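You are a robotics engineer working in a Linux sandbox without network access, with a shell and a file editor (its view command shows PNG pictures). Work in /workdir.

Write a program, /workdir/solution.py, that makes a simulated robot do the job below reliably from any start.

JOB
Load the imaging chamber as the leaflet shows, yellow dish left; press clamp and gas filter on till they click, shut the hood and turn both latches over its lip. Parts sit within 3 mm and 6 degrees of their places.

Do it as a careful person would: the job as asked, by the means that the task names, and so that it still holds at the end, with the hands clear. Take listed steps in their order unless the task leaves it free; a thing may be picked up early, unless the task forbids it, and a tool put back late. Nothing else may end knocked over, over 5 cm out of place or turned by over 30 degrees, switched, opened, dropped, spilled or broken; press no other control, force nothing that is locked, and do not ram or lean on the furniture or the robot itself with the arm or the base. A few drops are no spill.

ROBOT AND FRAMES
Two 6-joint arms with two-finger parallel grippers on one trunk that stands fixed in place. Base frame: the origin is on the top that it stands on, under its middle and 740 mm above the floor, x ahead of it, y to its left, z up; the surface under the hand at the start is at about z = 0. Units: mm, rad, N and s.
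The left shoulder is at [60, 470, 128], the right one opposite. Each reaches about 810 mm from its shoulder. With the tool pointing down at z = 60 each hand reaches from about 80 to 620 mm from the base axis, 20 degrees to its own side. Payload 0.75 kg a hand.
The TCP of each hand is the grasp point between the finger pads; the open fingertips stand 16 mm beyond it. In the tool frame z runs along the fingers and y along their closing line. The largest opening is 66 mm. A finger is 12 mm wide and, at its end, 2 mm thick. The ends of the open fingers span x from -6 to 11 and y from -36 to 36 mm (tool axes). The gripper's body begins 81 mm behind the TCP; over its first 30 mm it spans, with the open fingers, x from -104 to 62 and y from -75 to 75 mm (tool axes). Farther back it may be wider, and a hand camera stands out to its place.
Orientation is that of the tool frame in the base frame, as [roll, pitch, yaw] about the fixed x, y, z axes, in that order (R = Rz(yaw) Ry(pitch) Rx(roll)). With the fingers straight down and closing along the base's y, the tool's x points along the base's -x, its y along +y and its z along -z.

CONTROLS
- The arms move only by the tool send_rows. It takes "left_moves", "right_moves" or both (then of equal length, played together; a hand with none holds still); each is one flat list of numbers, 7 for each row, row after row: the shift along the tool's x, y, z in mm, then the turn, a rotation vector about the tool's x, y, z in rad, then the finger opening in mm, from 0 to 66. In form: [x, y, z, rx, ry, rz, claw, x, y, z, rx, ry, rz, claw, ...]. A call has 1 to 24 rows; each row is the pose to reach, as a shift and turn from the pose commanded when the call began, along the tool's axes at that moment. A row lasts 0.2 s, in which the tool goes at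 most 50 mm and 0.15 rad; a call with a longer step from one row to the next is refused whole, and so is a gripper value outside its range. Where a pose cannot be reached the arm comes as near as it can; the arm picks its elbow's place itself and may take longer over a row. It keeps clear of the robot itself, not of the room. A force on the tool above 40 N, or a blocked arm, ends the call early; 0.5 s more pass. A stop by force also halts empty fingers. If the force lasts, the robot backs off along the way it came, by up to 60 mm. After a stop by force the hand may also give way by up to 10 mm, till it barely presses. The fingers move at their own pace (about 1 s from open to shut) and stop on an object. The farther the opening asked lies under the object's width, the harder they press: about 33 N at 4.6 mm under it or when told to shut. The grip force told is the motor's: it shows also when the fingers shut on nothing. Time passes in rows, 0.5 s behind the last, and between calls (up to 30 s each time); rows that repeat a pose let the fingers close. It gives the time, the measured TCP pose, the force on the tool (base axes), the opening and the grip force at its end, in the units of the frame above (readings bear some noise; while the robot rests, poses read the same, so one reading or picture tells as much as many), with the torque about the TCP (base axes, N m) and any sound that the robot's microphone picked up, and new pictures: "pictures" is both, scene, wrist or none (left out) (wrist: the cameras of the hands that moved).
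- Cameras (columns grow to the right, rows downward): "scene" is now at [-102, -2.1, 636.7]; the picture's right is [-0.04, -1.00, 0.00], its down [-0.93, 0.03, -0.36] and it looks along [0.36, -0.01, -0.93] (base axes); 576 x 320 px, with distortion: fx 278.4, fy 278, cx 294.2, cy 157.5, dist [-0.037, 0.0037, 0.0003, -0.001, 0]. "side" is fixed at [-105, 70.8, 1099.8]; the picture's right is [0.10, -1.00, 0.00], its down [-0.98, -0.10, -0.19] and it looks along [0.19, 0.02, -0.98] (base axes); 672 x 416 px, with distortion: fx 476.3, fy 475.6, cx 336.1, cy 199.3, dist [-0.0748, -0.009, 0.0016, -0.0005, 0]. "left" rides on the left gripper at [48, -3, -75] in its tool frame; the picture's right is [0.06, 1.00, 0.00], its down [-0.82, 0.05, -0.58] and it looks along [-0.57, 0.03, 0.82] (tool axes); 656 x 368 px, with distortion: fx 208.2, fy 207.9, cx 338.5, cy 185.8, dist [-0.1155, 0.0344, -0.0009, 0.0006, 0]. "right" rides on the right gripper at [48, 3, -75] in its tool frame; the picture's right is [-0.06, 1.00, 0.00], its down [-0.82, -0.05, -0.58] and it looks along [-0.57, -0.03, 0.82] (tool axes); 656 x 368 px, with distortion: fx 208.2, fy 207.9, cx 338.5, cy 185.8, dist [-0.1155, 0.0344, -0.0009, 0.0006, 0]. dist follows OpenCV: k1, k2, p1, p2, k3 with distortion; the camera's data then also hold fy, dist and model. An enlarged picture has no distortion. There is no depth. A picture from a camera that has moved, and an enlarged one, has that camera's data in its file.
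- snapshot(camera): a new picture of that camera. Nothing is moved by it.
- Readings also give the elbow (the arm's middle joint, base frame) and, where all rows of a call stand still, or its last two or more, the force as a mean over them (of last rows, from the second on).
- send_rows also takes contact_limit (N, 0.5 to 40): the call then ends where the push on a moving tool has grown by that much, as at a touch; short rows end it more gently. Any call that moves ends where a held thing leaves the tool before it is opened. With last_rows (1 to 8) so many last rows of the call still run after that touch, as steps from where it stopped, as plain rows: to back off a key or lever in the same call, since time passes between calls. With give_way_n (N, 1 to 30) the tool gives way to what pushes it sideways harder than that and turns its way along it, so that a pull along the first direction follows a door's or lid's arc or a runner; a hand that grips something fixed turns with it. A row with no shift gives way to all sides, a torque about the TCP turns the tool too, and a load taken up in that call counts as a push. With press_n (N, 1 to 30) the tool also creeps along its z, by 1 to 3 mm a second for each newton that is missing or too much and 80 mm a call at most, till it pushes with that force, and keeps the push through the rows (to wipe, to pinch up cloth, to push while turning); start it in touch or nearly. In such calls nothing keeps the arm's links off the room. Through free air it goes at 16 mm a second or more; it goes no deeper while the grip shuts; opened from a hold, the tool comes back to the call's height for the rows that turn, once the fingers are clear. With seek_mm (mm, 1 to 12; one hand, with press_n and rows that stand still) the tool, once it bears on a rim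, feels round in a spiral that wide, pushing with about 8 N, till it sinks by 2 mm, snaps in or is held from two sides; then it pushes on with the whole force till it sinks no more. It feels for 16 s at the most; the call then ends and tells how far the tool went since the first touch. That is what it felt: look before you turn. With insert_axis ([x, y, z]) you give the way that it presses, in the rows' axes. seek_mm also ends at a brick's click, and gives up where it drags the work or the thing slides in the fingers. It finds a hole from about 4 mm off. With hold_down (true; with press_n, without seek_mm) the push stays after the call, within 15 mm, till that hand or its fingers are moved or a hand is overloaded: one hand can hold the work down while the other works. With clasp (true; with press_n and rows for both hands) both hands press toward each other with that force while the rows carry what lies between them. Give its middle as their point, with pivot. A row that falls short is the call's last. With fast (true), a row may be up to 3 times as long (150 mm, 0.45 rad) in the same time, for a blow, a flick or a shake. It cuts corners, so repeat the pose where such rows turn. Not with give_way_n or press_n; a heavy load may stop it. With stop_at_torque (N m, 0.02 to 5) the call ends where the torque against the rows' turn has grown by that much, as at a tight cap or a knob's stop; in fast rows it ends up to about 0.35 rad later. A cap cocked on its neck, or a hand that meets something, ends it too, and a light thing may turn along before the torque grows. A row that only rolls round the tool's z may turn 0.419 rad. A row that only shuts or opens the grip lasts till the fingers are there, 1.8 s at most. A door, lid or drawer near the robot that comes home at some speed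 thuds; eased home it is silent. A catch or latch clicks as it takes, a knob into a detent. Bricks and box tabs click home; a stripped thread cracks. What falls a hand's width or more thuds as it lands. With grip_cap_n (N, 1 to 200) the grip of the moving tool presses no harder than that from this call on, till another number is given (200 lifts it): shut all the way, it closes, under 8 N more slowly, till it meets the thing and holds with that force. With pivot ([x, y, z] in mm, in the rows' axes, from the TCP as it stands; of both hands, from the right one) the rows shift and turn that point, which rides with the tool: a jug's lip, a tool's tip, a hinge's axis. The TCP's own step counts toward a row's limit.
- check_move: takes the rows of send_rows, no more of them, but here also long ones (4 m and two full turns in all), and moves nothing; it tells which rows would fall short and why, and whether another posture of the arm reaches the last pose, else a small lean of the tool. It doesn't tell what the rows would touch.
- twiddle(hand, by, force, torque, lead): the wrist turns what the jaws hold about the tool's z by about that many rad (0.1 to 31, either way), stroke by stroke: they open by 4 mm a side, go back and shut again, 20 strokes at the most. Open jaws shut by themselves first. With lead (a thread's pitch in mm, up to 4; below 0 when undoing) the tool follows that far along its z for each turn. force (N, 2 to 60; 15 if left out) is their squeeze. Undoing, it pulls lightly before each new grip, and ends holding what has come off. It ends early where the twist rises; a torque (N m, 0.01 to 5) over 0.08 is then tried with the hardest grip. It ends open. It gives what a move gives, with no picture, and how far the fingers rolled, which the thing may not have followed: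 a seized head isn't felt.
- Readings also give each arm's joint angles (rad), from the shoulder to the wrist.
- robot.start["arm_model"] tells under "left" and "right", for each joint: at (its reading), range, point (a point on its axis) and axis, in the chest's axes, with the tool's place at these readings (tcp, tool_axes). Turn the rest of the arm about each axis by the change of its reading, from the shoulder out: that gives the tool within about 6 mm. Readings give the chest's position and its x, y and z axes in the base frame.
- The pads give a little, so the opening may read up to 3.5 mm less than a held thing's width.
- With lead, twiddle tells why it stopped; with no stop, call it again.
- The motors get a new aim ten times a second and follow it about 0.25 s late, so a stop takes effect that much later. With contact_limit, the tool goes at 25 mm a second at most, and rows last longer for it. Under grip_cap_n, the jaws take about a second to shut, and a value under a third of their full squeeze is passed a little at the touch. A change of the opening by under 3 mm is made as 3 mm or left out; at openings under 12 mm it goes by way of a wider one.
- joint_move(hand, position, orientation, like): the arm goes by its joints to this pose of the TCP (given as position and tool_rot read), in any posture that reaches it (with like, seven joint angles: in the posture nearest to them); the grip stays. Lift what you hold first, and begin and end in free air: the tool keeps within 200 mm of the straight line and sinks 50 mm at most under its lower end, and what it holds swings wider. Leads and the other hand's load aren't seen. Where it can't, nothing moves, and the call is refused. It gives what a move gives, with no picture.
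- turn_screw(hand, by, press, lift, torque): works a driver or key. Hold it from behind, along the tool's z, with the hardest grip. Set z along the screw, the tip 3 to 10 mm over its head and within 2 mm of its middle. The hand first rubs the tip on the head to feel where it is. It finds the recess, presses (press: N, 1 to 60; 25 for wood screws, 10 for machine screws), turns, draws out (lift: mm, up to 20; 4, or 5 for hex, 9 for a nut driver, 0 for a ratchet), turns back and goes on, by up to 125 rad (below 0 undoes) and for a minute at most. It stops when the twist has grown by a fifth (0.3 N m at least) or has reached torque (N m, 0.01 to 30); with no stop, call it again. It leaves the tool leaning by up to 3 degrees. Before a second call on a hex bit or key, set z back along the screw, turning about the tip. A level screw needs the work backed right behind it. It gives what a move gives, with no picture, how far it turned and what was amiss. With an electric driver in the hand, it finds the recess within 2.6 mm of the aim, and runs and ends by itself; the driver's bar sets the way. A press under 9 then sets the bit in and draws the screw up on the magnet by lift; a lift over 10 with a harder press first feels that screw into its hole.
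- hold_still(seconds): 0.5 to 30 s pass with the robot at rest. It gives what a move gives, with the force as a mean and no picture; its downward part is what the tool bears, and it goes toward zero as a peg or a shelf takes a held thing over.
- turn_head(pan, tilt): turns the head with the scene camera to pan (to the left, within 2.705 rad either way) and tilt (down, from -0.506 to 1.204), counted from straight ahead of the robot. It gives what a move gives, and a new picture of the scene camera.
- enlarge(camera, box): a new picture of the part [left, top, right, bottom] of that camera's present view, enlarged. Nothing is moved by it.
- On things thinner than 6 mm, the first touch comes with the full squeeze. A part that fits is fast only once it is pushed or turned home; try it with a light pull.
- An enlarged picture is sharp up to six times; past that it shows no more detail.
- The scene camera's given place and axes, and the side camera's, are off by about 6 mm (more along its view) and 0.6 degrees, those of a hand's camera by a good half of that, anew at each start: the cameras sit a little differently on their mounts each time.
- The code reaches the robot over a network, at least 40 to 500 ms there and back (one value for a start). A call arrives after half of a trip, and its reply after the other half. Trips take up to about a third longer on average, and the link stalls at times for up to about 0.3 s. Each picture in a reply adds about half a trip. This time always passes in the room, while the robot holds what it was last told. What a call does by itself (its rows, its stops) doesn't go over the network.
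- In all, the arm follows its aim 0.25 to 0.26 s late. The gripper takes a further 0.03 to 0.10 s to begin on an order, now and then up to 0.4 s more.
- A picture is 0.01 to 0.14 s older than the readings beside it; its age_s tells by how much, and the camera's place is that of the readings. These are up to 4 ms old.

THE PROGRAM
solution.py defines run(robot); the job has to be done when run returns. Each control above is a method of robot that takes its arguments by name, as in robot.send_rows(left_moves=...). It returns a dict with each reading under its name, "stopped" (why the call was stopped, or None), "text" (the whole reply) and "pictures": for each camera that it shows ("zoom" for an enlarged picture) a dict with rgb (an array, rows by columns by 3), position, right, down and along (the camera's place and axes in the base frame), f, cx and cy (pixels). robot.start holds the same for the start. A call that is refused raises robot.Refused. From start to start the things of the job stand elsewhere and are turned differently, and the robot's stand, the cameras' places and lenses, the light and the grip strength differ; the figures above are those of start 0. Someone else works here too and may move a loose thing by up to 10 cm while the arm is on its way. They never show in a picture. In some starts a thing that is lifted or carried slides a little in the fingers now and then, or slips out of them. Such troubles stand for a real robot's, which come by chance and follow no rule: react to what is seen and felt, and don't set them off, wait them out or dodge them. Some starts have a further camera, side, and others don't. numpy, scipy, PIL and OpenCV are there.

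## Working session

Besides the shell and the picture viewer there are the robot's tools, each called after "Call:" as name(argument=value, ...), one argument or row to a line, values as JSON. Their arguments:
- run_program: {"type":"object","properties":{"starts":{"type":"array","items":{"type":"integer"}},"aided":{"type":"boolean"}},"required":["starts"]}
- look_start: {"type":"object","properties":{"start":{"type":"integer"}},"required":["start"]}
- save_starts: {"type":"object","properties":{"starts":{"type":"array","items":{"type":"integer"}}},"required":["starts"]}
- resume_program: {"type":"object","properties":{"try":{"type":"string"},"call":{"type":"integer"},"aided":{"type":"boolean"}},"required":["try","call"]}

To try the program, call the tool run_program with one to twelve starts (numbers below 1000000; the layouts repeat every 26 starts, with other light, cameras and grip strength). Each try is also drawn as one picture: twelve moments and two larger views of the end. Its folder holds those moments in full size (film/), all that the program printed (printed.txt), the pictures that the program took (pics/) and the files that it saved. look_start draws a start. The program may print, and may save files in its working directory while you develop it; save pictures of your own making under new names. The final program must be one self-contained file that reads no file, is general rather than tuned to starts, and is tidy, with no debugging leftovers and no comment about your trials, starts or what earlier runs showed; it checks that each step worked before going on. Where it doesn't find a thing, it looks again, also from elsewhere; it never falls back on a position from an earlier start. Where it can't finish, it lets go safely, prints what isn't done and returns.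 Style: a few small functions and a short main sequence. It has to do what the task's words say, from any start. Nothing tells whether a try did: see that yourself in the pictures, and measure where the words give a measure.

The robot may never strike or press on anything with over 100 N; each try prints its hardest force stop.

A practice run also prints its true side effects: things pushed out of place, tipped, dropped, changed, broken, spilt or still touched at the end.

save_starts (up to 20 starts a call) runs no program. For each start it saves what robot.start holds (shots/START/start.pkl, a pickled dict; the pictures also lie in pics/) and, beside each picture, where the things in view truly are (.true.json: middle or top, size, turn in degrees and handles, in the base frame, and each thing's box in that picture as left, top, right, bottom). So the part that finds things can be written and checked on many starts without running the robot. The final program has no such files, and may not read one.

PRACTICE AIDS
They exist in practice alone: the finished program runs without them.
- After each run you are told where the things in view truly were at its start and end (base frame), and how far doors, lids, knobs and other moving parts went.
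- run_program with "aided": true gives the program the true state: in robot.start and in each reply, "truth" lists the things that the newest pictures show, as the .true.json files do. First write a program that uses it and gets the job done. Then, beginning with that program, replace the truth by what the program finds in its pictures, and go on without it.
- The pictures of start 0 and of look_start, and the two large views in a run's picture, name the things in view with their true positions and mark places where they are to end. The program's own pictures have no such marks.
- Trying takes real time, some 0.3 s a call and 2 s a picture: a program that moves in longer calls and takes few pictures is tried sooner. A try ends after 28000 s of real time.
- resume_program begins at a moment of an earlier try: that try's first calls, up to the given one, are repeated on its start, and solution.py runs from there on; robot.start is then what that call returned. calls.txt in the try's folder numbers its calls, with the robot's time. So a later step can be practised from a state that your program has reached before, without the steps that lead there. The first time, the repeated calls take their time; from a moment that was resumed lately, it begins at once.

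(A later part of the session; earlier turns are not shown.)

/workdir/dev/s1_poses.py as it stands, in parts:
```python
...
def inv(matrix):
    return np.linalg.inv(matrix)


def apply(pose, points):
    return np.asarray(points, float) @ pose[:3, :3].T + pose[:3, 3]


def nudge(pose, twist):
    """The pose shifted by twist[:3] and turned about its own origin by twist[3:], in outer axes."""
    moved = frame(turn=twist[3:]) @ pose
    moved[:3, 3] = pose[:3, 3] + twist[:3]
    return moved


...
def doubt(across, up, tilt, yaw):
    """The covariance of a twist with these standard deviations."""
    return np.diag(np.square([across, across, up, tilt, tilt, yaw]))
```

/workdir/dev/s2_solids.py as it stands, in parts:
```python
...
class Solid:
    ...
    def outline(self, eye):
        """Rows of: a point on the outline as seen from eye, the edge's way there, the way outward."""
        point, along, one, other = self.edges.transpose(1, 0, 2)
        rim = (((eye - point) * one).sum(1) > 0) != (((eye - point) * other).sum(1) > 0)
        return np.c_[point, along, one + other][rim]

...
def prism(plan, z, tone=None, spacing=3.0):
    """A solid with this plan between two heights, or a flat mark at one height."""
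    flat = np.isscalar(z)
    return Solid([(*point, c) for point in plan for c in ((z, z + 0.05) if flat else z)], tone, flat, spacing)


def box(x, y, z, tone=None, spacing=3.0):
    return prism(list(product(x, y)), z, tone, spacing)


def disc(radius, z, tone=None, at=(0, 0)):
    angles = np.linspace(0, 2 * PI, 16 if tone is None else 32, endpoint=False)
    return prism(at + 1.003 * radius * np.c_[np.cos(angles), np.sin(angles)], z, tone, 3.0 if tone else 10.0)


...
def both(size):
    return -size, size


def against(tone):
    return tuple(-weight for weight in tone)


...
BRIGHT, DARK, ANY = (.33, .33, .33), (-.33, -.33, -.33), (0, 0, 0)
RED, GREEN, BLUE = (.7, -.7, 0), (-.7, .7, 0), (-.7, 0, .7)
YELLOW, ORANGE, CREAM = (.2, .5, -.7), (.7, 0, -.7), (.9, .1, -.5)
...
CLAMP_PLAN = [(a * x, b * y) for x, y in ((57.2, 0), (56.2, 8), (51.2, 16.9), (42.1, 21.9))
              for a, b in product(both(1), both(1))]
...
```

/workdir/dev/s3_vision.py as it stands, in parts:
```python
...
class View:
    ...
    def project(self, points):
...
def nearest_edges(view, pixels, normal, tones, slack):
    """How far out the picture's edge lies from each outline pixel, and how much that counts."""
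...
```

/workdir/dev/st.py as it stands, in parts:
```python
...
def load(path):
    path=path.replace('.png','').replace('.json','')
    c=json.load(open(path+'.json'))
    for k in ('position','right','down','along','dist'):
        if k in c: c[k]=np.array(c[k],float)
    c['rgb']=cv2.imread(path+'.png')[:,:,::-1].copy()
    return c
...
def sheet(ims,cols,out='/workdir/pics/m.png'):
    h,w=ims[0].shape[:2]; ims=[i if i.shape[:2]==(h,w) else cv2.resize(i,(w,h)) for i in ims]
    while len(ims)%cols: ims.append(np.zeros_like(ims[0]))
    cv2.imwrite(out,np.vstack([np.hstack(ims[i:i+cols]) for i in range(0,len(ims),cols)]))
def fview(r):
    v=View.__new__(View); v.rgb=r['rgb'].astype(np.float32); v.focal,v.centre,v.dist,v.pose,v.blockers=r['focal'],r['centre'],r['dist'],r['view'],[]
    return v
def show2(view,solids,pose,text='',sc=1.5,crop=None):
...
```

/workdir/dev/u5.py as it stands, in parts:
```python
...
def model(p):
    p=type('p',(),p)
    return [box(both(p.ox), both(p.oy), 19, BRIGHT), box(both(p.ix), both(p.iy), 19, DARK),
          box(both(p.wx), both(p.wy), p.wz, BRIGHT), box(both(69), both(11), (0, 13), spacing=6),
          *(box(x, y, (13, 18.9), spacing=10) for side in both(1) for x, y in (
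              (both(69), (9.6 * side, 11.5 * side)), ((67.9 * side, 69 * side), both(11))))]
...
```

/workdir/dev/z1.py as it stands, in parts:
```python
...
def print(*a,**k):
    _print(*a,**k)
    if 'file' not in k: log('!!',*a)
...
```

```bash
cd /workdir/dev; cat s5_hand.py
```

```text
# ------------------------------------------------------------------ arms

UPPER_ARM, ELBOW_BEND, FOREARM, WRIST = 305.9, 0.197, 300.0, 200.0
FRICTION = np.array([1.2, 11, 7, 1, 3, 1.5]) / 1000         # how far each joint trails its command
PARK = (250, 470, 260)


class Arm:
    """The kinematics of one arm."""

    def __init__(self, side):
        self.side, self.sign = side, 1 if side == "left" else -1
        self.shoulder = np.array([60, 470 * self.sign, 128])
        self.yaw = -self.sign * PI / 2                    # with this yaw its camera looks toward the chamber

    def forward(self, q):
        upper, fore = q[1] + ELBOW_BEND, q[1] + q[2]
        return (shift(*self.shoulder) @ spin(z=q[0]) @ spin(y=upper) @ shift(z=UPPER_ARM) @ spin(y=fore - upper)
                @ shift(z=FOREARM) @ spin(z=q[3]) @ spin(y=q[4]) @ spin(z=q[5]) @ shift(z=WRIST))

    def wrist(self, pose):
        return apply(pose, (0, 0, -WRIST)) - self.shoulder

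    def inverse(self, pose):
        x, y, z = self.wrist(pose)
        span, pan, pitch = np.linalg.norm((x, y, z)), np.arctan2(y, x), np.arctan2(np.hypot(x, y), z)
        upper, fore = (pitch + side * np.arccos(np.clip((a * a + span * span - b * b) / (2 * a * span), -1, 1))
                       for side, a, b in ((-1, UPPER_ARM, FOREARM), (1, FOREARM, UPPER_ARM)))
        rest = inv(spin(z=pan) @ spin(y=fore)) @ pose
        return np.array([pan, upper - ELBOW_BEND, fore - upper + ELBOW_BEND, np.arctan2(rest[1, 2], rest[0, 2]),
                         np.arccos(rest[2, 2]), np.arctan2(rest[2, 1], -rest[2, 0])])

    def slack(self, pose):
        """About how many mm the pose is inside of what the arm reaches well."""
        q = self.inverse(pose)
        return min(598 - np.linalg.norm(self.wrist(pose)), 100 * min(q[4] - 0.4, 2.1 - q[4], 2.9 - abs(q[5])))


class Hand(Arm):
    """An arm that learns its own errors from pictures and moves to true poses."""

    def __init__(self, cell, side):
        super().__init__(side)
        self.cell, self.robot, self.reply = cell, cell.robot, cell.robot.start
        self.error = np.zeros(9)                          # of the six joint readings and of the shoulder's place
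        self.doubt = np.diag(np.square([.03] * 6 + [8] * 3))
        self.lead, self.sag = np.zeros(6), np.zeros(6)    # what the joints' commands get added
        self.aim, self.opening = self.read_pose(), 66
        self.mount = self.told_mount = inv(self.aim) @ View(self.reply["pictures"][side]).pose
        self.looked_from = self.inverse(self.aim)
        self.clicked = False
        self.load, self.hold = None, None                 # the part in the fingers and its pose in the tool frame

    def reading(self, name):
        return self.reply[f"{self.side}_{name}"]

    def read_pose(self):
        pose = shift(*self.reading("position"))
        pose[:3, :3] = Rotation.from_euler("xyz", self.reading("tool_rot")).as_matrix()
        return pose

    def pose(self, change=0.0):
        error = self.error + change
        return shift(*error[6:]) @ self.forward(self.inverse(self.read_pose()) + error[:6])

    def joints_for(self, pose):
        """What the joints read when the tool truly has this pose."""
        return self.inverse(shift(*-self.error[6:]) @ pose) - self.error[:6]

    def rows(self, aims, opening):
        steps = [twist_to(np.eye(4), inv(self.aim) @ aim) for aim in aims]
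        return {f"{self.side}_moves": [float(number) for step in steps for number in (*step, opening)]}

    def reaches(self, poses, opening, spare):
        """Whether the robot's own guard lets the hand come to these poses, with some mm to spare."""
        inward = shift(*-spare * poses[0][:2, 3] / np.linalg.norm(poses[0][:2, 3]), -spare / 2)
        aims = [self.forward(self.joints_for(inward @ pose) + self.sag) for pose in (shift(z=60) @ poses[0], *poses)]
        return "short" not in self.robot.check_move(**self.rows(aims, opening))["text"]

    def send(self, aims, **options):
        for first in range(0, len(aims), 24):
            self.reply = self.robot.send_rows(**self.rows(aims[first:first + 24], self.opening), **options)
            self.aim = aims[first:first + 24][-1]
            self.clicked |= any(sound in self.reply.get("heard", "") for sound in ("click", "snap"))
            if self.reply["stopped"] or "out of reach" in self.reply["text"]:
                self.aim, self.lead, self.sag = self.read_pose(), np.zeros(6), np.zeros(6)
                raise Trouble(f"the {self.side} hand was stopped: {self.reply['stopped'] or 'out of reach'}")

    def follow(self, poses, **options):
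        """Moves through true poses, leading each joint by its friction."""
        aims, last = [self.aim], self.inverse(self.read_pose())
        for pose in poses:
            joints = self.joints_for(pose)
            moves = np.abs(joints - last) > 0.0005 + FRICTION / 5
            self.lead = np.where(moves, FRICTION * np.sign(joints - last), self.lead)
            last = np.where(moves, joints, last)
            aims += between(aims[-1], self.forward(joints + self.lead + self.sag), 35)
        self.send(aims[1:] + aims[-1:], **options)

    def go(self, *goals, step=20.0):
        starts = (self.pose(), *goals)
        self.follow([pose for start, goal in zip(starts, goals) for pose in between(start, goal, step)])

    def settle(self, goal, within=0.7):
        """Comes down on goal in free air, again and again, learning how the joints sag."""
        for _ in range(5):
            run_up = shift(z=5) @ goal
            self.follow(between(self.pose(), run_up, 6) + between(run_up, goal, 1.3))
            miss = twist_to(self.pose(), goal)
            self.sag = (self.sag + 0.5 * (self.joints_for(goal) - self.inverse(self.read_pose()))).clip(-.03, .03)
            if np.linalg.norm(miss[:2]) < within and np.linalg.norm(miss[2:] * (.5, 40, 40, 70)) < 2 * within:
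                return

    def push(self, height, force):
        """Goes straight down, step by step, to this height, this force or a click."""
        for _ in range(25):
            if self.pose()[2, 3] < height or self.reading("wrist_force")[2] > force or self.clicked:
                break
            self.send([shift(z=-1.5) @ self.aim])

    def wiggle(self):
        """Circles a little with the push kept up, so that a part on a rim slides in."""
        self.send([shift(r * np.cos(a), r * np.sin(a)) @ self.aim
                   for r, a in zip(2.5 * np.sin(np.linspace(0, PI, 20)), np.linspace(0, 5 * PI, 20))])

    def jaws(self, opening, force=200):
        self.opening = float(opening)
        self.send([self.aim], grip_cap_n=force)
        return self.reading("opening")

    # -------------------------------------------------------------- looking

    def aim_view(self, view, but=None):
        """Gives the view its camera's true pose and all that stands in its way."""
        view.pose = self.pose() @ self.mount
        view.blockers = moved(fingers(FINGER_BULK, self.reading("opening"), spacing=20), self.pose())
        if self.load:
            self.load.pose = self.pose() @ self.hold
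        view.blockers += MAST + [solid for thing in self.cell.known(but) if not thing.fixed for solid in thing.body()]

    def snapshot(self):
        self.send([self.aim], pictures="wrist")
        return View(self.reply["pictures"][self.side])

    def find_fingers(self):
        """Measures how the camera sits on the gripper."""
        view = self.snapshot()
        view.pose = self.mount
        shapes = fingers(FINGER, self.reading("opening"), DARK)
        pose, quality, _ = fit(view, shapes, np.eye(4), doubt(3, 3, .006, .006), tries=6)
        if quality < 0.25:
            raise Trouble(f"the {self.side} camera does not show its fingers")
        self.mount = inv(pose) @ self.mount

    def look(self, at=None):
        """Takes a picture, learns the arm's errors from where it shows the chamber, and returns it."""
        view, chamber, joints = self.snapshot(), self.cell.chamber.pose, self.inverse(self.read_pose())
        drift = 0.001 + 0.006 * min(1, np.linalg.norm(joints - self.looked_from))
        self.doubt, self.looked_from = self.doubt + np.diag(np.square([drift] * 6 + [100 * drift] * 3)), joints
        self.aim_view(view)
        tool = self.pose()
        slope = np.array([twist_to(tool, self.pose(1e-4 * change)) * 1e4 for change in np.eye(9)]).T
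        seeming = slope + np.r_[np.cross(slope[3:].T, (chamber - tool)[:3, 3]).T, np.zeros((3, 9))]
        found, quality, information = fit(view, self.cell.landmarks(at), chamber, seeming @ self.doubt @ seeming.T)
        if quality > 0.4:
            gain = self.doubt @ slope.T @ inv(slope @ self.doubt @ slope.T)
            for _ in range(3):
                self.error += gain @ twist_to(self.pose(), chamber @ inv(found) @ tool)
            self.doubt = inv(inv(self.doubt) + seeming.T @ information @ seeming / 4)
        self.aim_view(view, at)
        view.blockers += moved(self.cell.landmarks(at), chamber)
        return view

    def measure(self, thing, covariance):
        """Looks at a thing near where it is thought to be, and returns its pose."""
        view = self.look(thing)
        pose, quality, _ = fit(view, thing.solids, thing.pose, covariance)
        if quality < 0.6:
            other, better, _ = fit(view, thing.solids, thing.pose, 9 * covariance, tries=8)
            if better > quality + 0.15:
                pose, quality = other, better
        if quality < 0.35:
            raise Trouble(f"the {thing.name} is not where it was")
        return pose

    # -------------------------------------------------------------- finding a way

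    def gaps(self, pose, others, opening):
        """How far the hand at this pose, with its load, stays from each of the other solids."""
        own = hand_solids(round(opening)) + (moved(self.load.solids, self.hold) if self.load else [])
        own = [solid for solid in own if not solid.flat]
        points = apply(pose, np.vstack([solid.points for solid in own]))
        gaps = np.array([other.distance(points) for other in others if not other.flat])
        for n, other in enumerate(other for other in others if not other.flat):
            if gaps[n] < 40:
                local = apply(inv(pose), other.points)
                gaps[n] = min(gaps[n], *(solid.distance(local) for solid in own))
        return gaps

    def travel(self, goal, margin=15):
        """Goes to goal, or as little over it as leaves room, on a low and short way."""
        start, others, ways = self.pose(), self.cell.bodies(self.load), []

        def lift(pose):
            return next((z for z in range(0, 260, 15) if self.slack(shift(z=z) @ pose) > 0
                         and self.gaps(shift(z=z) @ pose, others, self.opening).min() > margin), np.inf)

        for aside in ((0, 0), (-70, 0), (70, 0), (0, 130), (0, -130), (-130, 130), (-130, -130), (130, 0)):
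            middle = shift(*aside) @ nudge(start, twist_to(start, goal) / 2)
            line = [start, *between(start, middle, 20), *between(middle, goal, 20)]
            lifts = np.array([lift(pose) for pose in line], float)
            ways.append((len(line) + lifts[1:-1].max() / 5, line, lifts))
            if lifts[1:-1].max() <= 75:
                break
        cost, line, lifts = min(ways, key=lambda way: way[0])
        if not np.isfinite(cost + lifts[-1]):
            raise Trouble(f"the {self.side} hand finds no way")
        lifts[0] = lifts[0] if np.isfinite(lifts[0]) else 0
        lifts[:-1] = np.max([lifts[:-1], lifts[1:], np.r_[0, lifts[:-2]]], axis=0)
        self.go(*(shift(z=z) @ pose for z, pose in zip(lifts, line)), step=30)

    def park_pose(self):
        return shift(*np.multiply(PARK, (1, self.sign, 1))) @ spin(z=self.yaw) @ DOWN

    def rest(self):
        """Stands at the parking place with a command that is known exactly."""
        self.aim = self.park_pose()
        angles = Rotation.from_matrix(self.aim[:3, :3]).as_euler("xyz").tolist()
        self.reply = self.robot.joint_move(hand=self.side, position=self.aim[:3, 3].tolist(), orientation=angles)

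    def parked(self):
        return np.linalg.norm(twist_to(self.read_pose(), self.park_pose())) < 20

    def park(self):
        if not self.parked():
            self.travel(self.park_pose())
            self.rest()

    def wake(self):
        """Goes from the start pose to the parking place, high over all, and measures its camera."""
        start = self.pose()
        self.opening = 40
        self.go(shift(PARK[0] - start[0, 3], 0, max(0, PARK[2] - start[2, 3])) @ start, self.park_pose(), step=30)
        self.rest()
        self.find_fingers()
```

```bash
cd /workdir/dev; cat s6_steps.py; cat z0.py z1.py
```

```text
# ------------------------------------------------------------------ the steps of the job

def tool_at(tips, yaw, lean=0.0):
    """The tool's pose with its fingertips at a pose's origin, leaning about its closing line."""
    return tips @ shift(z=5 * abs(np.sin(lean))) @ spin(z=yaw) @ DOWN @ spin(y=lean) @ inv(TIPS)


def strain(hand, pose, others, opening):
    """How cramped, far or awkward it is for the hand to come down to this pose."""
    slack = min(hand.slack(shift(z=z) @ pose) for z in (0, 50))
    awkward = 8 * wrap(yaw_of(pose @ DOWN) - hand.yaw, 2 * PI) ** 2 + 150 * (1 + pose[2, 2])
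    if slack < -15 or awkward > 60:
        return 1e4 - slack
    gaps = np.min([hand.gaps(shift(z=z) @ pose, others, opening) for z in (0, 30)], axis=0)
    return awkward + np.square((12 - gaps).clip(min=0)).sum() + np.square(min(0, slack - 15))


def cheapest(plans, opening, what):
    """Of plans (cost, hand, ways, choice), the hand and choice of the best whose ways are in reach."""
    trials = [(plan[0] + extra, spare, *plan[1:]) for plan in plans if plan[0] < 1e4
              for spare, extra in ((12, 0), (6, 30), (0, 150))]
    for _, spare, hand, ways, choice in sorted(trials, key=lambda trial: trial[0])[:150]:
        if all(hand.reaches(way, opening, spare) for way in ways):
            return hand, choice
    raise Trouble(f"no hand reaches {what}")


def plan_grip(cell, part):
    """The hand, its pose in the part's frame, and the pose at which the part is let go."""
    others, plans = cell.bodies(part), []
    long = part.solids is TROUGH
    turns = np.radians((0, 180) if long else range(0, 360, 15))
    for hand in cell.hands:
        @cache
        def strain_at_seat(along, turn, lean):
            grip = tool_at(shift(along, 0, part.tips), turn, lean)
            return strain(hand, lowering_pose(cell, part) @ grip, others, part.width + 6)

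        for along, turn, lean in product((0, -25, 25, -45, 45) if long else [0], turns, np.radians((0, -9, -18, 9))):
            grip = tool_at(shift(along, 0, part.tips), turn, lean)
            cost = abs(along) / 2 + strain(hand, part.pose @ grip, others, part.width + 16)
            for way in ([0, PI] if part.period else turns) if cost < 1e4 else []:
                goal = lowering_pose(cell, part) @ spin(z=way)
                plans.append((cost + strain_at_seat(along * np.cos(way), round((turn + way) % (2 * PI), 4), lean),
                              hand, ([part.pose @ grip], [goal @ grip]), (grip, goal)))
    return cheapest(plans, part.width + 16, f"the {part.name} and its place")


def lowering_pose(cell, part):
    """The part's pose as it is let go. The trough leans forward, to keep the gripper off the hood."""
    return part.place() @ shift(z=2) @ spin(x=np.radians(-11)) if part.solids is TROUGH else part.place()


def pick(hand, part, grip):
    hand.jaws(min(66, part.width + 16))
    hand.look()
    hand.travel(shift(z=55) @ part.pose @ grip)
    for height, across in ((25, 8), (0, 2)):
        pose = hand.measure(part, doubt(across, across / 2, .01, across / 100))
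        part.pose = level(pose, pose[2, 3])
        hand.settle(shift(z=height + 3) @ part.pose @ grip, within=1)
    pose = hand.measure(part, doubt(2, 1, .01, .02))
    part.pose = level(pose, pose[2, 3])
    hand.go(part.pose @ grip, step=3)
    if abs(hand.jaws(0) - part.width + 1) > 3.5:
        raise Trouble(f"the {part.name} is not in the fingers")
    hand.load, hand.hold, part.origin = part, inv(hand.pose()) @ part.pose, part.pose
    hand.go(shift(z=25) @ hand.pose(), step=6)
    watch(hand, doubt(2, 2, .04, .04))


def watch(hand, covariance=doubt(1.5, 1.5, .02, .02)):
    """Measures the held part anew, and returns its pose."""
    pose = hand.measure(hand.load, covariance)
    hand.hold = inv(hand.pose()) @ pose
    return pose


def offset(part, pose, goal):
    """How far the part's outline is beside and above where it would be at goal."""
    corners = part.solids[0].corners * (1, 1, 0) if part.period else np.zeros((1, 3))
    away = apply(pose, corners) - apply(goal, corners)
    return np.hypot(*away[:, :2].T).max(), away[:, 2].max()


def line_up(hand, goal):
    """Holds the part exactly at goal."""
    for _ in range(4):
        hand.settle(goal @ inv(hand.hold))
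        beside, above = offset(hand.load, watch(hand), goal)
        if beside < 1 and abs(above) < 3:
            return


def lower(hand, part, goal):
    """Lowers the part to goal and tells whether it got home."""
    tool = goal @ inv(hand.hold)
    hand.clicked = False
    hand.go(shift(z=part.entry / 2) @ tool, step=1.3)
    for force in (14, 35) if part.clicks else (12, 14):
        hand.push(tool[2, 3] - (5 if part.clicks else 0.3), force)
        if hand.pose()[2, 3] > tool[2, 3] + (4 if part.clicks else 1.3) and force < 30:
            hand.wiggle()
    hand.go(hand.pose())
    return hand.clicked if part.clicks else offset(part, watch(hand), goal)[1] < 2


def set_down(hand, part, goal):
    hand.travel(shift(z=part.entry + 20) @ goal @ inv(hand.hold))
    watch(hand, doubt(3, 3, .05, .05))
    hand.settle(shift(z=part.entry + 15) @ goal @ inv(hand.hold), within=1.5)
    for _ in range(4):
        watch(hand)
        line_up(hand, shift(z=part.entry + 4) @ goal)
        if lower(hand, part, goal):
            return
        hand.go(shift(z=part.entry + 10) @ goal @ inv(hand.hold), step=3)
    raise Trouble(f"the {part.name} does not go into its place")


def let_go(hand, width):
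    hand.load = None
    hand.jaws(min(66, width + 9))
    hand.go(hand.pose() @ shift(z=-25), step=5)


def load(cell, part):
    cell.survey()
    hand, (grip, goal) = plan_grip(cell, part)
    pick(hand, part, grip)
    set_down(hand, part, goal)
    let_go(hand, part.width)
    part.pose = part.place()
    pose = hand.measure(part, doubt(2, 2, .03, .02))
    beside, above = offset(part, pose, part.place())
    if beside > 4 or above > 2:
        part.pose = pose
        raise Trouble(f"the {part.name} does not sit in its place")
    part.pose, part.fixed = level(pose, part.pose[2, 3]), True
    hand.park()


def hood_angle(hand):
    """Measures how far the hood stands open."""
    cell, hinge = hand.cell, hand.cell.hood_at(0)
    covariance = doubt(.5, .5, .003, .003)
    covariance[3:, 3:] += np.outer(hinge[:3, 1], hinge[:3, 1]) * 0.05 ** 2
    turned = inv(hinge) @ hand.measure(cell.hood, covariance)
    return np.arctan2(turned[0, 2], turned[0, 0])


def shut_hood(cell):
    """Holds the handle so lightly that it swivels in the fingers, and eases the hood home."""
    def grip(angle, lean):
        handle = shift(*apply(cell.hood_at(angle), HANDLE))
        return handle @ tool_at(shift(), yaw_of(cell.chamber.pose), lean * angle / HOOD_OPEN) @ shift(z=6)

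    others, plans = cell.bodies(cell.hood), []
    for hand, lean in product(cell.hands, np.radians((0, -8, -16))):
        way = [grip(angle, lean) for angle in (HOOD_OPEN, 0)]
        plans.append((sum(strain(hand, pose, others, 40) for pose in way), hand, [[pose] for pose in way], lean))
    hand, lean = cheapest(plans, 40, "the hood")
    hand.jaws(50)
    hand.travel(shift(z=45) @ grip(HOOD_OPEN, lean))
    hand.look()
    hand.settle(shift(z=15) @ grip(HOOD_OPEN, lean), within=1)
    hand.look()
    hand.settle(grip(HOOD_OPEN, lean), within=1)
    if abs(hand.jaws(0, force=10) - 29) > 4:
        raise Trouble("the hood's handle is not in the fingers")
    angles = np.radians([*range(102, 15, -3), *range(15, -2, -1)])
    hand.follow([grip(angle, lean) for angle in angles])
    cell.hood.pose = cell.hood_at(0)
    let_go(hand, 30)
    hand.go(shift(z=40) @ hand.pose())
    angle = hood_angle(hand)
    if angle > 0.015:
        raise Trouble("the hood is not shut")
    hand.park()


def turn_latch(cell, latch, by):
    """Turns a latch about its axis, with the hand leaning away from the hood."""
    start, others, plans = latch.pose, cell.bodies(latch), []

    def grip(share, yaw, lean):
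        return start @ shift(z=40) @ spin(y=-lean) @ tool_at(shift(), yaw + share * by)

    for hand, yaw, lean in product(cell.hands, both(PI / 2), np.radians((0, 3, 6))):
        way = [grip(share, yaw, lean) for share in (0, .5, 1)]
        plans.append((sum(strain(hand, pose, others, 14) for pose in way), hand, [way], (yaw, lean)))
    hand, (yaw, lean) = cheapest(plans, 16, f"the {latch.name}")
    hand.jaws(16)
    hand.travel(shift(z=45) @ grip(0, yaw, lean))
    for height in (22, 12):
        hand.look()
        hand.settle(shift(z=height) @ grip(0, yaw, lean))
    hand.go(grip(0, yaw, lean), step=3)
    if abs(hand.jaws(0) - 6) > 3:
        raise Trouble(f"the {latch.name} is not in the fingers")
    hand.follow([grip(share, yaw, lean) for share in np.linspace(0.05, 1.02, 20)])
    latch.pose = start @ spin(z=by)
    let_go(hand, 6)
    left = wrap(yaw_of(hand.measure(latch, doubt(.5, .5, .005, .2))) - yaw_of(latch.pose), PI)
    if abs(left) > 0.08:
        raise Trouble(f"the {latch.name} is not turned home")
    hand.park()


def recover(hand):
    """Frees the hand after a step that failed. A part that it still holds is put back."""
    part = hand.load
    if part and hand.jaws(0) > part.width - 5:
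        hand.travel(shift(z=part.entry + 10) @ part.origin @ inv(hand.hold))
        hand.settle(shift(z=part.entry) @ part.origin @ inv(hand.hold))
        hand.push((part.origin @ inv(hand.hold))[2, 3], 14)
        part.pose = part.origin
    hand.load = None
    if not hand.parked():
        let_go(hand, hand.reading("opening"))
        hand.park()


def attempt(step, cell, *details):
    for _ in range(3):
        try:
            return step(cell, *details)
        except Trouble as trouble:
            print(trouble)
            for hand in cell.hands:
                recover(hand)
    raise Trouble("given up")


def run(robot):
    cell = Cell(robot)
    cell.set_up()
    for part in cell.parts:
        attempt(load, cell, part)
    attempt(shut_hood, cell)
    for latch, by in zip(cell.latches, (-PI / 2, PI / 2)):
        attempt(turn_latch, cell, latch, by)

import pickle as _pk, time as _time
np.set_printoptions(precision=1, suppress=True, linewidth=220)
_LOG=[]; _fit=fit; _OUT=open('log.txt','w')
def log(*a): print(*a,file=_OUT,flush=True)
def _show(view,solids,pose,text,sc=1.5):
    im=(255*(view.rgb/255)**0.75).astype(np.uint8)
    im=cv2.resize(im,None,fx=sc,fy=sc,interpolation=cv2.INTER_CUBIC)[:,:,::-1].copy()
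    px,nr,_,tones=outline(view,solids,pose)
    if len(px):
        gap,w=nearest_edges(view,px,nr,tones,.8)
        for u,k in zip(px,w): cv2.circle(im,tuple(np.round(((u+0.5)*sc-0.5)*16).astype(int).tolist()),14,(0,255,0) if k>.15 else (255,0,255),-1,cv2.LINE_AA,4)
    cv2.putText(im,text,(3,14),0,0.5,(0,0,0),3); cv2.putText(im,text,(3,14),0,0.5,(0,255,255),1)
    return im
def fit(view,solids,guess,covariance,tries=3):
    r=_fit(view,solids,guess,covariance,tries); n=len(_LOG)
    name=next((k for k,v in globals().items() if v is solids),'marks' if len(solids)>8 else 'other')
    t=twist_to(guess,r[0]); npx=len(outline(view,solids,r[0])[0])
    text='fit %d %s q=%.2f n=%d d=%s %s'%(n,name,r[1],npx,t[:3],np.degrees(t[3:])); log('   ',text)
    cv2.imwrite('fit_%03d.jpg'%n,_show(view,solids,r[0],text),[1,88])
    _LOG.append(dict(name=name,rgb=view.rgb.astype(np.uint8),focal=view.focal,centre=view.centre,dist=view.dist,view=view.pose,guess=guess,cov=covariance,pose=r[0],q=r[1]))
    return r
def dump(): _pk.dump(_LOG,open('fits.pkl','wb'))

_run=run; _TR={}
def _wrapm(cls,name,after):
    f=getattr(cls,name)
    def g(self,*a,**k):
        try: return f(self,*a,**k)
        finally: after(self,*a,**k)
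    setattr(cls,name,g)
def _after_send(h,aims,**k):
    r=h.reply; extra=[l for l in r['text'].split('\n') if any(w in l.lower() for w in('sound','click','thud','heard','short','stop'))]
    log(h.side,'t=%.0f'%r['t'],'rows',len(aims),'at',h.pose()[:3,3],'F',np.array(h.reading('wrist_force')),'open',h.reading('opening'),r['stopped'] or '',*extra)
_wrapm(Hand,'send',_after_send)
def _after_settle(h,goal,within=.5):
    t=twist_to(h.pose(),goal); log('  settled miss',t[:3],np.degrees(t[3:]),'sag',h.sag*1000)
_wrapm(Hand,'settle',_after_settle)
_wrapm(Hand,'wiggle',lambda h: log('  wiggled'))
def _after_look(h,at=None): log('  look err',np.degrees(h.error[:6]),h.error[6:])
_wrapm(Hand,'look',_after_look)
_reaches=Hand.reaches
def _r2(h,poses,opening,spare):
    r=_reaches(h,poses,opening,spare)
    if not r or spare<12: log('   reaches',h.side,poses[0][:3,3],spare,r)
    return r
Hand.reaches=_r2
_print=print
def print(*a,**k):
    _print(*a,**k)
    if 'file' not in k: log('!!',*a)
def _trace(name):
    f=globals()[name]
    def g(*a,**k):
        t0=_time.time(); log('>>',name,*[x.name for x in a if hasattr(x,'name')])
        r=f(*a,**k)
        if name=='plan_grip': log('   plan',r[0].side,'yaw',np.degrees(yaw_of(a[1].pose@r[1][0]@DOWN)).round(),'lean',np.degrees(np.arcsin(r[1][0][2,0])).round(),r[1][0][:3,3],'seat yaw',np.degrees(yaw_of(r[1][1]@r[1][0]@DOWN)).round(),'%.1fs'%(_time.time()-t0))
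        if name=='offset': log('   offset %.2f %.2f'%r,(a[1]-a[2])[:3,3],np.degrees(twist_to(a[2],a[1])[3:]))
        return r
    globals()[name]=g
for _n in('load','plan_grip','pick','set_down','line_up','lower','let_go','offset','shut_hood','turn_latch','recover'):
    if _n in globals(): _trace(_n)
def run(robot):
    try: _run(robot)
    except Trouble as e: print('GAVE UP',e)
    finally: dump()
```

```bash
cd /workdir/dev; cat st.py u5.py stats.py; cat zx.py | head -80; ls ../runs | tail -30; ls ../runs/027_start5 | head -20
```

```text
import json,pickle,glob,sys,time,os
for _f in sorted(glob.glob('/workdir/dev/s[1-8]_*.py')): exec(compile(open(_f).read(),_f,'exec'))
np.set_printoptions(precision=2, suppress=True, linewidth=200)
def load(path):
    path=path.replace('.png','').replace('.json','')
    c=json.load(open(path+'.json'))
    for k in ('position','right','down','along','dist'):
        if k in c: c[k]=np.array(c[k],float)
    c['rgb']=cv2.imread(path+'.png')[:,:,::-1].copy()
    return c
def show(view,items,sc=1.5,text='',gamma=0.7,size=None):
    im=(255*(view.rgb/255)**gamma).astype(np.uint8)
    im=cv2.resize(im,None,fx=sc,fy=sc,interpolation=cv2.INTER_CUBIC)[:,:,::-1].copy()
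    cols=[(0,255,0),(255,0,255),(0,200,255),(255,255,0)]
    for n,(solids,pose) in enumerate(items):
        px,nr,_,_=outline(view,solids,pose)
        for u in px: cv2.circle(im,tuple(np.round(((u+0.5)*sc-0.5)*16).astype(int).tolist()),14,cols[n%4],-1,cv2.LINE_AA,4)
    if size: im=cv2.resize(im,size,interpolation=cv2.INTER_AREA)
    cv2.putText(im,text,(3,14),0,0.5,(0,0,0),3); cv2.putText(im,text,(3,14),0,0.5,(0,255,255),1)
    return im
def sheet(ims,cols,out='/workdir/pics/m.png'):
    h,w=ims[0].shape[:2]; ims=[i if i.shape[:2]==(h,w) else cv2.resize(i,(w,h)) for i in ims]
    while len(ims)%cols: ims.append(np.zeros_like(ims[0]))
    cv2.imwrite(out,np.vstack([np.hstack(ims[i:i+cols]) for i in range(0,len(ims),cols)]))
def fview(r):
    v=View.__new__(View); v.rgb=r['rgb'].astype(np.float32); v.focal,v.centre,v.dist,v.pose,v.blockers=r['focal'],r['centre'],r['dist'],r['view'],[]
    return v
def show2(view,solids,pose,text='',sc=1.5,crop=None):
    im=(255*(view.rgb/255)**0.75).astype(np.uint8)
    im=cv2.resize(im,None,fx=sc,fy=sc,interpolation=cv2.INTER_CUBIC)[:,:,::-1].copy()
    px,nr,_,tones=outline(view,solids,pose)
    if len(px):
        gap,w=nearest_edges(view,px,nr,tones,.8)
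        for u,k in zip(px,w): cv2.circle(im,tuple(np.round(((u+0.5)*sc-0.5)*16).astype(int).tolist()),18,(0,255,0) if k>.15 else (255,0,255),-1,cv2.LINE_AA,4)
    if crop is not None:
        c=(np.array(crop[0])*sc).astype(int); w,h=crop[1]
        im=cv2.getRectSubPix(im,(w,h),(float(c[0]),float(c[1])))
    cv2.putText(im,text,(3,14),0,0.5,(0,0,0),3); cv2.putText(im,text,(3,14),0,0.5,(0,255,255),1)
    return im
def rec(run,n): return pickle.load(open(f'/workdir/runs/{run}/fits.pkl','rb'))[n]
from st import *
import scipy.spatial as sp
P0=dict(ox=70,oy=12.1,ix=67.2,iy=9.25,wx=66.4,wy=8.3,wz=14.7)
def model(p):
    p=type('p',(),p)
    return [box(both(p.ox), both(p.oy), 19, BRIGHT), box(both(p.ix), both(p.iy), 19, DARK),
          box(both(p.wx), both(p.wy), p.wz, BRIGHT), box(both(69), both(11), (0, 13), spacing=6),
          *(box(x, y, (13, 18.9), spacing=10) for side in both(1) for x, y in (
              (both(69), (9.6 * side, 11.5 * side)), ((67.9 * side, 69 * side), both(11))))]
for runs in (['023_start0'],['024_start1','024_start2','024_start3','024_start4']):
  recs=[]
  for run in runs:
    recs+=[r for r in pickle.load(open(f'../runs/{run}/fits.pkl','rb')) if r['name']=='TROUGH' and r['focal'][0]<300 and r['rgb'].shape[1]==656]
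  views=[fview(r) for r in recs]; res=[fit(v,TROUGH,r['guess'],doubt(4,4,.05,.05),8) for v,r in zip(views,recs)]
  keepi=[i for i,x in enumerate(res) if x[1]>.6]; views=[views[i] for i in keepi]; poses=[res[i][0] for i in keepi]
  free=[k for k in P0 if k!='ix']; p=dict(P0)
  for it in range(8):
    M=model(p); Ms=[model({**p,k:p[k]+.02}) for k in free]; A=np.eye(len(free))*.5; b=np.zeros(len(free)); keep=[]
    for n,v in enumerate(views):
        px,nr,mo,to=outline(v,M,poses[n]); gap,w=nearest_edges(v,px,nr,to,1.0 if it==0 else .7)
        D=[]
        for m in Ms:
            p2,n2,_,t2=outline(v,m,poses[n]); i=sp.cKDTree(np.c_[p2,n2*3]).query(np.c_[px,nr*3])[1]; d=((p2[i]-px)*nr).sum(1)/.02
            D.append(np.where((np.linalg.norm(p2[i]-px,axis=1)<.15),d,0))
        D=np.array(D).T; W=w[:,None]; Hi=inv(mo.T@(mo*W)+np.eye(6)*1e-2); C=D.T@(mo*W)
        A+=D.T@(D*W)-C@Hi@C.T; b+=D.T@(w*gap)-C@Hi@mo.T@(w*gap); keep.append((Hi,C,mo.T@(w*gap)))
    d=np.linalg.solve(A+np.eye(len(free))*2,b)
    for k,x in zip(free,d): p[k]+=x
    for n,(Hi,C,g) in enumerate(keep): poses[n]=nudge(poses[n],Hi@(g-C.T@d))
    if it%4==3: print({k:round(float(p[k]),2) for k in free})
  for i,q in zip(keepi,poses): print(i,q[:3,3],np.degrees(Rotation.from_matrix(q[:3,:3]).as_euler('xyz')))
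import sys,re,glob,collections
for d in sys.argv[1:]:
    L=open(d+'/log.txt').read().split('\n'); q={}; step=''; notes=[]; F=0; cnt=collections.Counter(); fin=[]
    for i,l in enumerate(L):
        m=re.match(r'\s+fit (\d+) (\w+) q=([\d.]+) n=(\d+)',l)
        if m and int(m[4])>=12 and (m[2] not in q or float(m[3])<q[m[2]][0]): q[m[2]]=(float(m[3]),m[1])
        if l.startswith('>> load') or l.startswith('>> shut') or l.startswith('>> turn'): step=l[3:].replace('load ','').replace('cover of the ','c.')
        if l.startswith('>> lower'): cnt[step]+=1
        if 'wiggled' in l: notes.append('wiggle@'+step)
        if l.startswith('!!'): notes.append(l[:70]+'@'+step)
        if 'thud' in l: notes.append('THUD@'+step)
        m=re.search(r'F \[\s*([-\d.]+)\s+([-\d.]+)\s+([-\d.]+)',l)
        if m:
            f=sum(float(x)**2 for x in m.groups())**.5
            if f>F: F,Fs=f,step
        if l.startswith('   offset') and any('let_go' in x for x in L[i-9:i]): fin.append('%s/%s'%tuple('%.1f'%float(x) for x in l.split()[1:3]))
    print(d.split('/')[-1],'Fmax %.0f@%s'%(F,Fs),' '.join('%s %.2f#%s'%(k[:4],*v) for k,v in q.items()))
    print('    seated',' '.join(fin),'| relower',{k:v for k,v in cnt.items() if v>1},'|',notes)

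def run(robot):
    cell=Cell(robot); cell.set_up()
    attempt(load,cell,cell.parts[1])
    part=cell.parts[2]
    cell.survey(); hand,(grip,goal)=plan_grip(cell,part); pick(hand,part,grip)
    hand.travel(shift(z=part.entry + 20) @ goal @ inv(hand.hold)); watch(hand, doubt(3, 3, .05, .05))
    hand.settle(shift(z=part.entry + 15) @ goal @ inv(hand.hold), within=1.5)
    for ang in range(0,360,45):
      for method in 'DE':
        off=shift(2.7*np.cos(np.radians(ang)),2.7*np.sin(np.radians(ang))-.4)
        g=off@goal
        watch(hand); line_up(hand, shift(z=part.entry+4)@g)
        tool=g@inv(hand.hold)
        hand.go(shift(z=part.entry / 2) @ tool, step=1.3)
        a0=hand.aim
        hand.push(tool[2,3]-.3,12)
        depth=a0[2,3]-hand.aim[2,3]-part.entry/2
        p0=watch(hand); t0=hand.reply['t']; txt=''
        if offset(part,p0,goal)[1]>2:
            centre=shift(z=-depth)@tool; R=2.5 if method=='D' else 4
            sp=[shift(r*np.cos(a),r*np.sin(a))@centre for r,a in zip(R*np.sin(np.linspace(0,PI,46)),np.linspace(0,8*PI,46))]
            tr=[]
            for k in range(0,46,6):
                hand.follow(sp[k:k+6]); tr.append('%.1f'%(hand.pose()[2,3]-tool[2,3]))
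            txt=(round(depth,1),hand.reading('wrist_force'),' '.join(tr))
        p1=watch(hand)
        _print(ang,method,(p0-goal)[:3,3],'->',(p1-goal)[:3,3],'%.0fs'%(hand.reply['t']-t0),txt)
        hand.go(shift(z=part.entry+12)@hand.pose(),step=3)
    dump()
014_start6
014_start7
014_start8
014_start9
015_start11
015_start4
016_start0
017_start0
018_start0
019_start0
020_start0
021_start0
022_start0
023_start0
024_start1
024_start2
024_start3
024_start4
025_start1
025_start2
025_start3
025_start4
026_start1
027_start1
027_start2
027_start5
027_start6
027_start7
028_start27
029_start27
calls.txt
film
film.png
fit_000.jpg
fit_001.jpg
fit_002.jpg
fit_003.jpg
fit_004.jpg
fit_005.jpg
fit_006.jpg
fit_007.jpg
fit_008.jpg
fit_009.jpg
fit_010.jpg
fit_011.jpg
fit_012.jpg
fit_013.jpg
fit_014.jpg
fit_015.jpg
fit_016.jpg
```

View /workdir/start0/pics/000_scene.png

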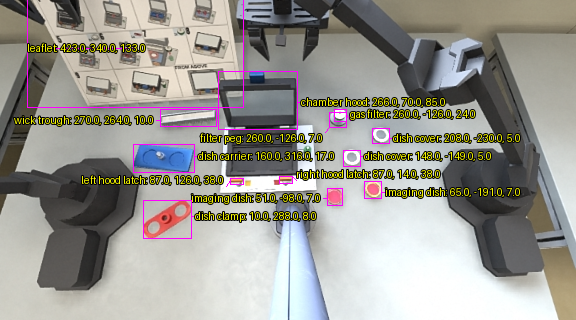

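```bash
cd /workdir/dev; cat > v1.py <<'EOF'
from st import *
import scipy.spatial as sp
RUNS=['027_start1','027_start2','027_start5','027_start6','027_start7','025_start3','025_start4']
def ba(name,model,P0,fixed,every=3,its=6,qmin=.55):
  allres=[]
  for run in RUNS:
    recs=[r for r in pickle.load(open(f'../runs/{run}/fits.pkl','rb')) if r['name']==name and r['focal'][0]<300 and r['rgb'].shape[1]==656 and r['q']>qmin][::every]
    views=[fview(r) for r in recs]; poses=[r['pose'] for r in recs]
    free=[k for k in P0 if k not in fixed]; p=dict(P0)
    for it in range(its):
      M=model(type('p',(),p)); Ms=[model(type('p',(),{**p,k:p[k]+.02})) for k in free]; A=np.eye(len(free))*.5; b=np.zeros(len(free)); keep=[]
      for n,v in enumerate(views):
        px,nr,mo,to=outline(v,M,poses[n]); gap,w=nearest_edges(v,px,nr,to,1.0 if it==0 else .7)
        D=[]
        for m in Ms:
            p2,n2,_,t2=outline(v,m,poses[n]); i=sp.cKDTree(np.c_[p2,n2*3]).query(np.c_[px,nr*3])[1]; d=((p2[i]-px)*nr).sum(1)/.02
            D.append(np.where((np.linalg.norm(p2[i]-px,axis=1)<.15),d,0))
        D=np.array(D).T; W=w[:,None]; Hi=inv(mo.T@(mo*W)+inv(doubt(10,10,.03,.1))); C=D.T@(mo*W)
        A+=D.T@(D*W)-C@Hi@C.T; b+=D.T@(w*gap)-C@Hi@mo.T@(w*gap); keep.append((Hi,C,mo.T@(w*gap)))
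      d=np.linalg.solve(A+np.eye(len(free))*2,b)
      for k,x in zip(free,d): p[k]+=x
      for n,(Hi,C,g) in enumerate(keep): poses[n]=nudge(poses[n],Hi@(g-C.T@d))
    dz=np.mean([(q-r['pose'])[2,3] for q,r in zip(poses,recs)])
    print(name,run,len(views),{k:round(float(p[k]),2) for k in free},'dz %.2f'%dz,flush=True)
    allres.append([p[k] for k in free])
  print('MEAN',dict(zip(free,np.round(np.median(allres,0),2).tolist())))
if __name__=='__main__':
  w=sys.argv[1]
  if w=='DISH': ba(w,lambda p:[disc(p.r,14,ORANGE),disc(p.ri,14,against(ORANGE)),disc(p.rb,(p.z0,p.z1),ORANGE),disc(15,(7.2,13.9))],dict(r=17.5,ri=15.25,rb=17.6,z0=1.4,z1=7.2),['r'])
  if w=='COVER': ba(w,lambda p:[disc(p.r,(p.z0,9),ANY),disc(p.r,9,BRIGHT),disc(p.ri,p.zi,DARK)],dict(r=20.5,ri=12.95,z0=0,zi=9),['r'])
  if w=='CARRIER': ba(w,lambda p:[box(both(70), both(p.w), 7, BLUE), box(both(69.9), both(29.8), (0, 6.9), spacing=6),disc(p.rh, 7, DARK, (p.x, 0)), disc(p.rh, 7, DARK, (-p.x, 0)),disc(p.r1, p.z1, against(BLUE)), disc(7.7, (7, 20.4)), disc(p.r2, p.z2, against(BLUE)), disc(5.6, (21.5, 31.4))],dict(w=29.9,rh=19.2,x=34.1,r1=8,z1=21.5,r2=6,z2=32.5),[])
  if w=='CLAMP': ba(w,lambda p:[prism(np.array(CLAMP_PLAN)*(1,p.sy/21.9), 2.7, RED), prism(CLAMP_PLAN, (0, 2.6), spacing=6),disc(p.rh, 2.7, against(RED), (p.x, 0)), disc(p.rh, 2.7, against(RED), (-p.x, 0)),disc(11.0, (2.7, 15.4)), disc(p.rk, p.zk, ANY), disc(p.ri, p.zk, DARK)],dict(sy=21.9,rh=13.6,x=34,rk=11.3,zk=16.5,ri=6.35),[])
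  if w=='FILTER': ba(w,lambda p:[disc(15.25, p.z1, GREEN), disc(p.r2, 21, BRIGHT), disc(15.0, (14.4, 20.4)),disc(5.5, (0, 13.3)), disc(3, (21, 32))],dict(z1=13.3,r2=15.1),[],every=1)
EOF
nproc; for w in DISH COVER CARRIER CLAMP FILTER; do (OMP_NUM_THREADS=1 timeout 550 python3 v1.py $w > /tmp/ba_$w.txt 2>&1 &) ; done; sleep 100; cat /tmp/ba_*.txt
```

```text
2
CARRIER 027_start1 5 {'w': 29.97, 'rh': 19.19, 'x': 33.93, 'r1': 8.08, 'z1': 22.23, 'r2': 5.93, 'z2': 32.97} dz -0.02
CARRIER 027_start2 4 {'w': 30.02, 'rh': 19.16, 'x': 33.92, 'r1': 8.07, 'z1': 22.11, 'r2': 5.95, 'z2': 33.01} dz -0.19
CARRIER 027_start5 3 {'w': 29.9, 'rh': 19.19, 'x': 34.0, 'r1': 8.08, 'z1': 21.97, 'r2': 5.93, 'z2': 32.47} dz 0.10
CARRIER 027_start6 3 {'w': 29.85, 'rh': 19.08, 'x': 33.77, 'r1': 8.12, 'z1': 22.19, 'r2': 5.9, 'z2': 32.61} dz 0.40
CARRIER 027_start7 3 {'w': 29.98, 'rh': 19.2, 'x': 33.9, 'r1': 8.12, 'z1': 22.28, 'r2': 5.94, 'z2': 32.96} dz -0.08
CARRIER 025_start3 3 {'w': 29.9, 'rh': 19.19, 'x': 33.9, 'r1': 7.99, 'z1': 22.01, 'r2': 5.9, 'z2': 32.69} dz 0.14
CARRIER 025_start4 3 {'w': 29.87, 'rh': 19.15, 'x': 33.93, 'r1': 8.08, 'z1': 21.98, 'r2': 5.96, 'z2': 32.56} dz 0.22
MEAN {'w': 29.9, 'rh': 19.19, 'x': 33.92, 'r1': 8.08, 'z1': 22.11, 'r2': 5.93, 'z2': 32.69}
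CLAMP 027_start1 3 {'sy': 22.02, 'rh': 13.73, 'x': 33.93, 'rk': 11.22, 'zk': 16.96, 'ri': 6.37} dz -0.35
CLAMP 027_start2 3 {'sy': 22.07, 'rh': 13.73, 'x': 33.93, 'rk': 11.22, 'zk': 17.33, 'ri': 6.2} dz -0.44
CLAMP 027_start5 4 {'sy': 22.09, 'rh': 13.71, 'x': 34.01, 'rk': 11.25, 'zk': 17.04, 'ri': 6.32} dz -0.65
CLAMP 027_start6 3 {'sy': 22.07, 'rh': 13.72, 'x': 33.88, 'rk': 11.22, 'zk': 17.09, 'ri': 6.17} dz -0.30
CLAMP 027_start7 3 {'sy': 22.02, 'rh': 13.74, 'x': 33.97, 'rk': 11.21, 'zk': 16.96, 'ri': 6.22} dz -0.28
CLAMP 025_start3 3 {'sy': 22.04, 'rh': 13.74, 'x': 33.95, 'rk': 11.1, 'zk': 17.33, 'ri': 6.25} dz -0.40
CLAMP 025_start4 3 {'sy': 22.01, 'rh': 13.75, 'x': 33.94, 'rk': 11.31, 'zk': 16.85, 'ri': 6.25} dz -0.25
MEAN {'sy': 22.04, 'rh': 13.73, 'x': 33.94, 'rk': 11.22, 'zk': 17.04, 'ri': 6.25}
COVER 027_start1 6 {'ri': 13.19, 'z0': -0.07, 'zi': 9.22} dz -0.34
COVER 027_start2 7 {'ri': 13.18, 'z0': -0.85, 'zi': 9.11} dz -0.63
COVER 027_start5 7 {'ri': 13.08, 'z0': -0.3, 'zi': 9.23} dz -0.36
COVER 027_start6 6 {'ri': 13.18, 'z0': -0.7, 'zi': 8.97} dz -0.57
COVER 027_start7 6 {'ri': 13.23, 'z0': -0.51, 'zi': 9.29} dz -0.62
COVER 025_start3 7 {'ri': 13.2, 'z0': -0.25, 'zi': 9.18} dz -0.43
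COVER 025_start4 7 {'ri': 13.24, 'z0': -0.31, 'zi': 9.14} dz -0.55
MEAN {'ri': 13.19, 'z0': -0.31, 'zi': 9.18}
DISH 027_start1 10 {'ri': 15.27, 'rb': 17.86, 'z0': 2.0, 'z1': 8.71} dz -0.20
DISH 027_start2 9 {'ri': 15.29, 'rb': 17.75, 'z0': 1.74, 'z1': 8.58} dz -0.16
DISH 027_start5 6 {'ri': 15.27, 'rb': 17.83, 'z0': 2.04, 'z1': 8.45} dz -0.17
DISH 027_start6 6 {'ri': 15.31, 'rb': 17.89, 'z0': 1.97, 'z1': 8.75} dz -0.35
DISH 027_start7 8 {'ri': 15.38, 'rb': 17.84, 'z0': 1.86, 'z1': 9.2} dz -0.33
DISH 025_start3 6 {'ri': 15.39, 'rb': 17.79, 'z0': 2.0, 'z1': 8.91} dz -0.37
DISH 025_start4 6 {'ri': 15.3, 'rb': 17.9, 'z0': 2.13, 'z1': 8.22} dz -0.26
MEAN {'ri': 15.3, 'rb': 17.84, 'z0': 2.0, 'z1': 8.71}
FILTER 027_start1 11 {'z1': 15.13, 'r2': 14.64} dz 2.56
FILTER 027_start2 7 {'z1': 14.26, 'r2': 14.74} dz 1.70
FILTER 027_start5 10 {'z1': 14.6, 'r2': 14.76} dz 2.12
FILTER 027_start6 9 {'z1': 14.73, 'r2': 14.67} dz 2.50
FILTER 027_start7 8 {'z1': 14.39, 'r2': 14.76} dz 1.80
FILTER 025_start3 8 {'z1': 14.79, 'r2': 14.63} dz 2.36
FILTER 025_start4 8 {'z1': 14.64, 'r2': 14.66} dz 2.09
MEAN {'z1': 14.64, 'r2': 14.67}
```

```bash
cd /workdir/dev; cat > v2.py <<'EOF'
from st import *
run=sys.argv[1]; L=pickle.load(open(f'../runs/{run}/fits.pkl','rb'))
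ims=[]
for name in ('DISH','COVER','CLAMP','FILTER'):
    idx=[i for i,r in enumerate(L) if r['name']==name and r['rgb'].shape[1]==656 and r['focal'][0]<300]
    print(name,idx)
    k=[idx[1],idx[4],idx[-1]] if name in('CLAMP','FILTER') else [idx[1],idx[5],idx[-1]]
    for i in k:
        r=L[i]; v=fview(r); c=v.project(apply(r['pose'],(0,0,8)))[0]
        sc=3.2 if name!='CLAMP' else 2
        ims.append(show2(v,globals()[name],r['pose'],f'{i} {name} z={r["pose"][2,3]:.1f}',sc=sc,crop=(c,(480,330))))
sheet(ims,3)
EOF
python3 v2.py 027_start2
```

```text
DISH [75, 77, 79, 81, 83, 85, 87, 89, 91, 93, 95, 97, 99, 101, 103, 112, 114, 115, 125, 127, 129, 131, 133, 135, 137, 139, 141, 143]
COVER [151, 153, 155, 157, 158, 160, 162, 164, 166, 168, 170, 172, 179, 181, 183, 185, 186, 188, 190, 192, 194, 196, 198]
CLAMP [204, 206, 208, 210, 212, 214, 216, 218, 220]
FILTER [225, 227, 229, 231, 233, 235, 236, 238, 240]
```

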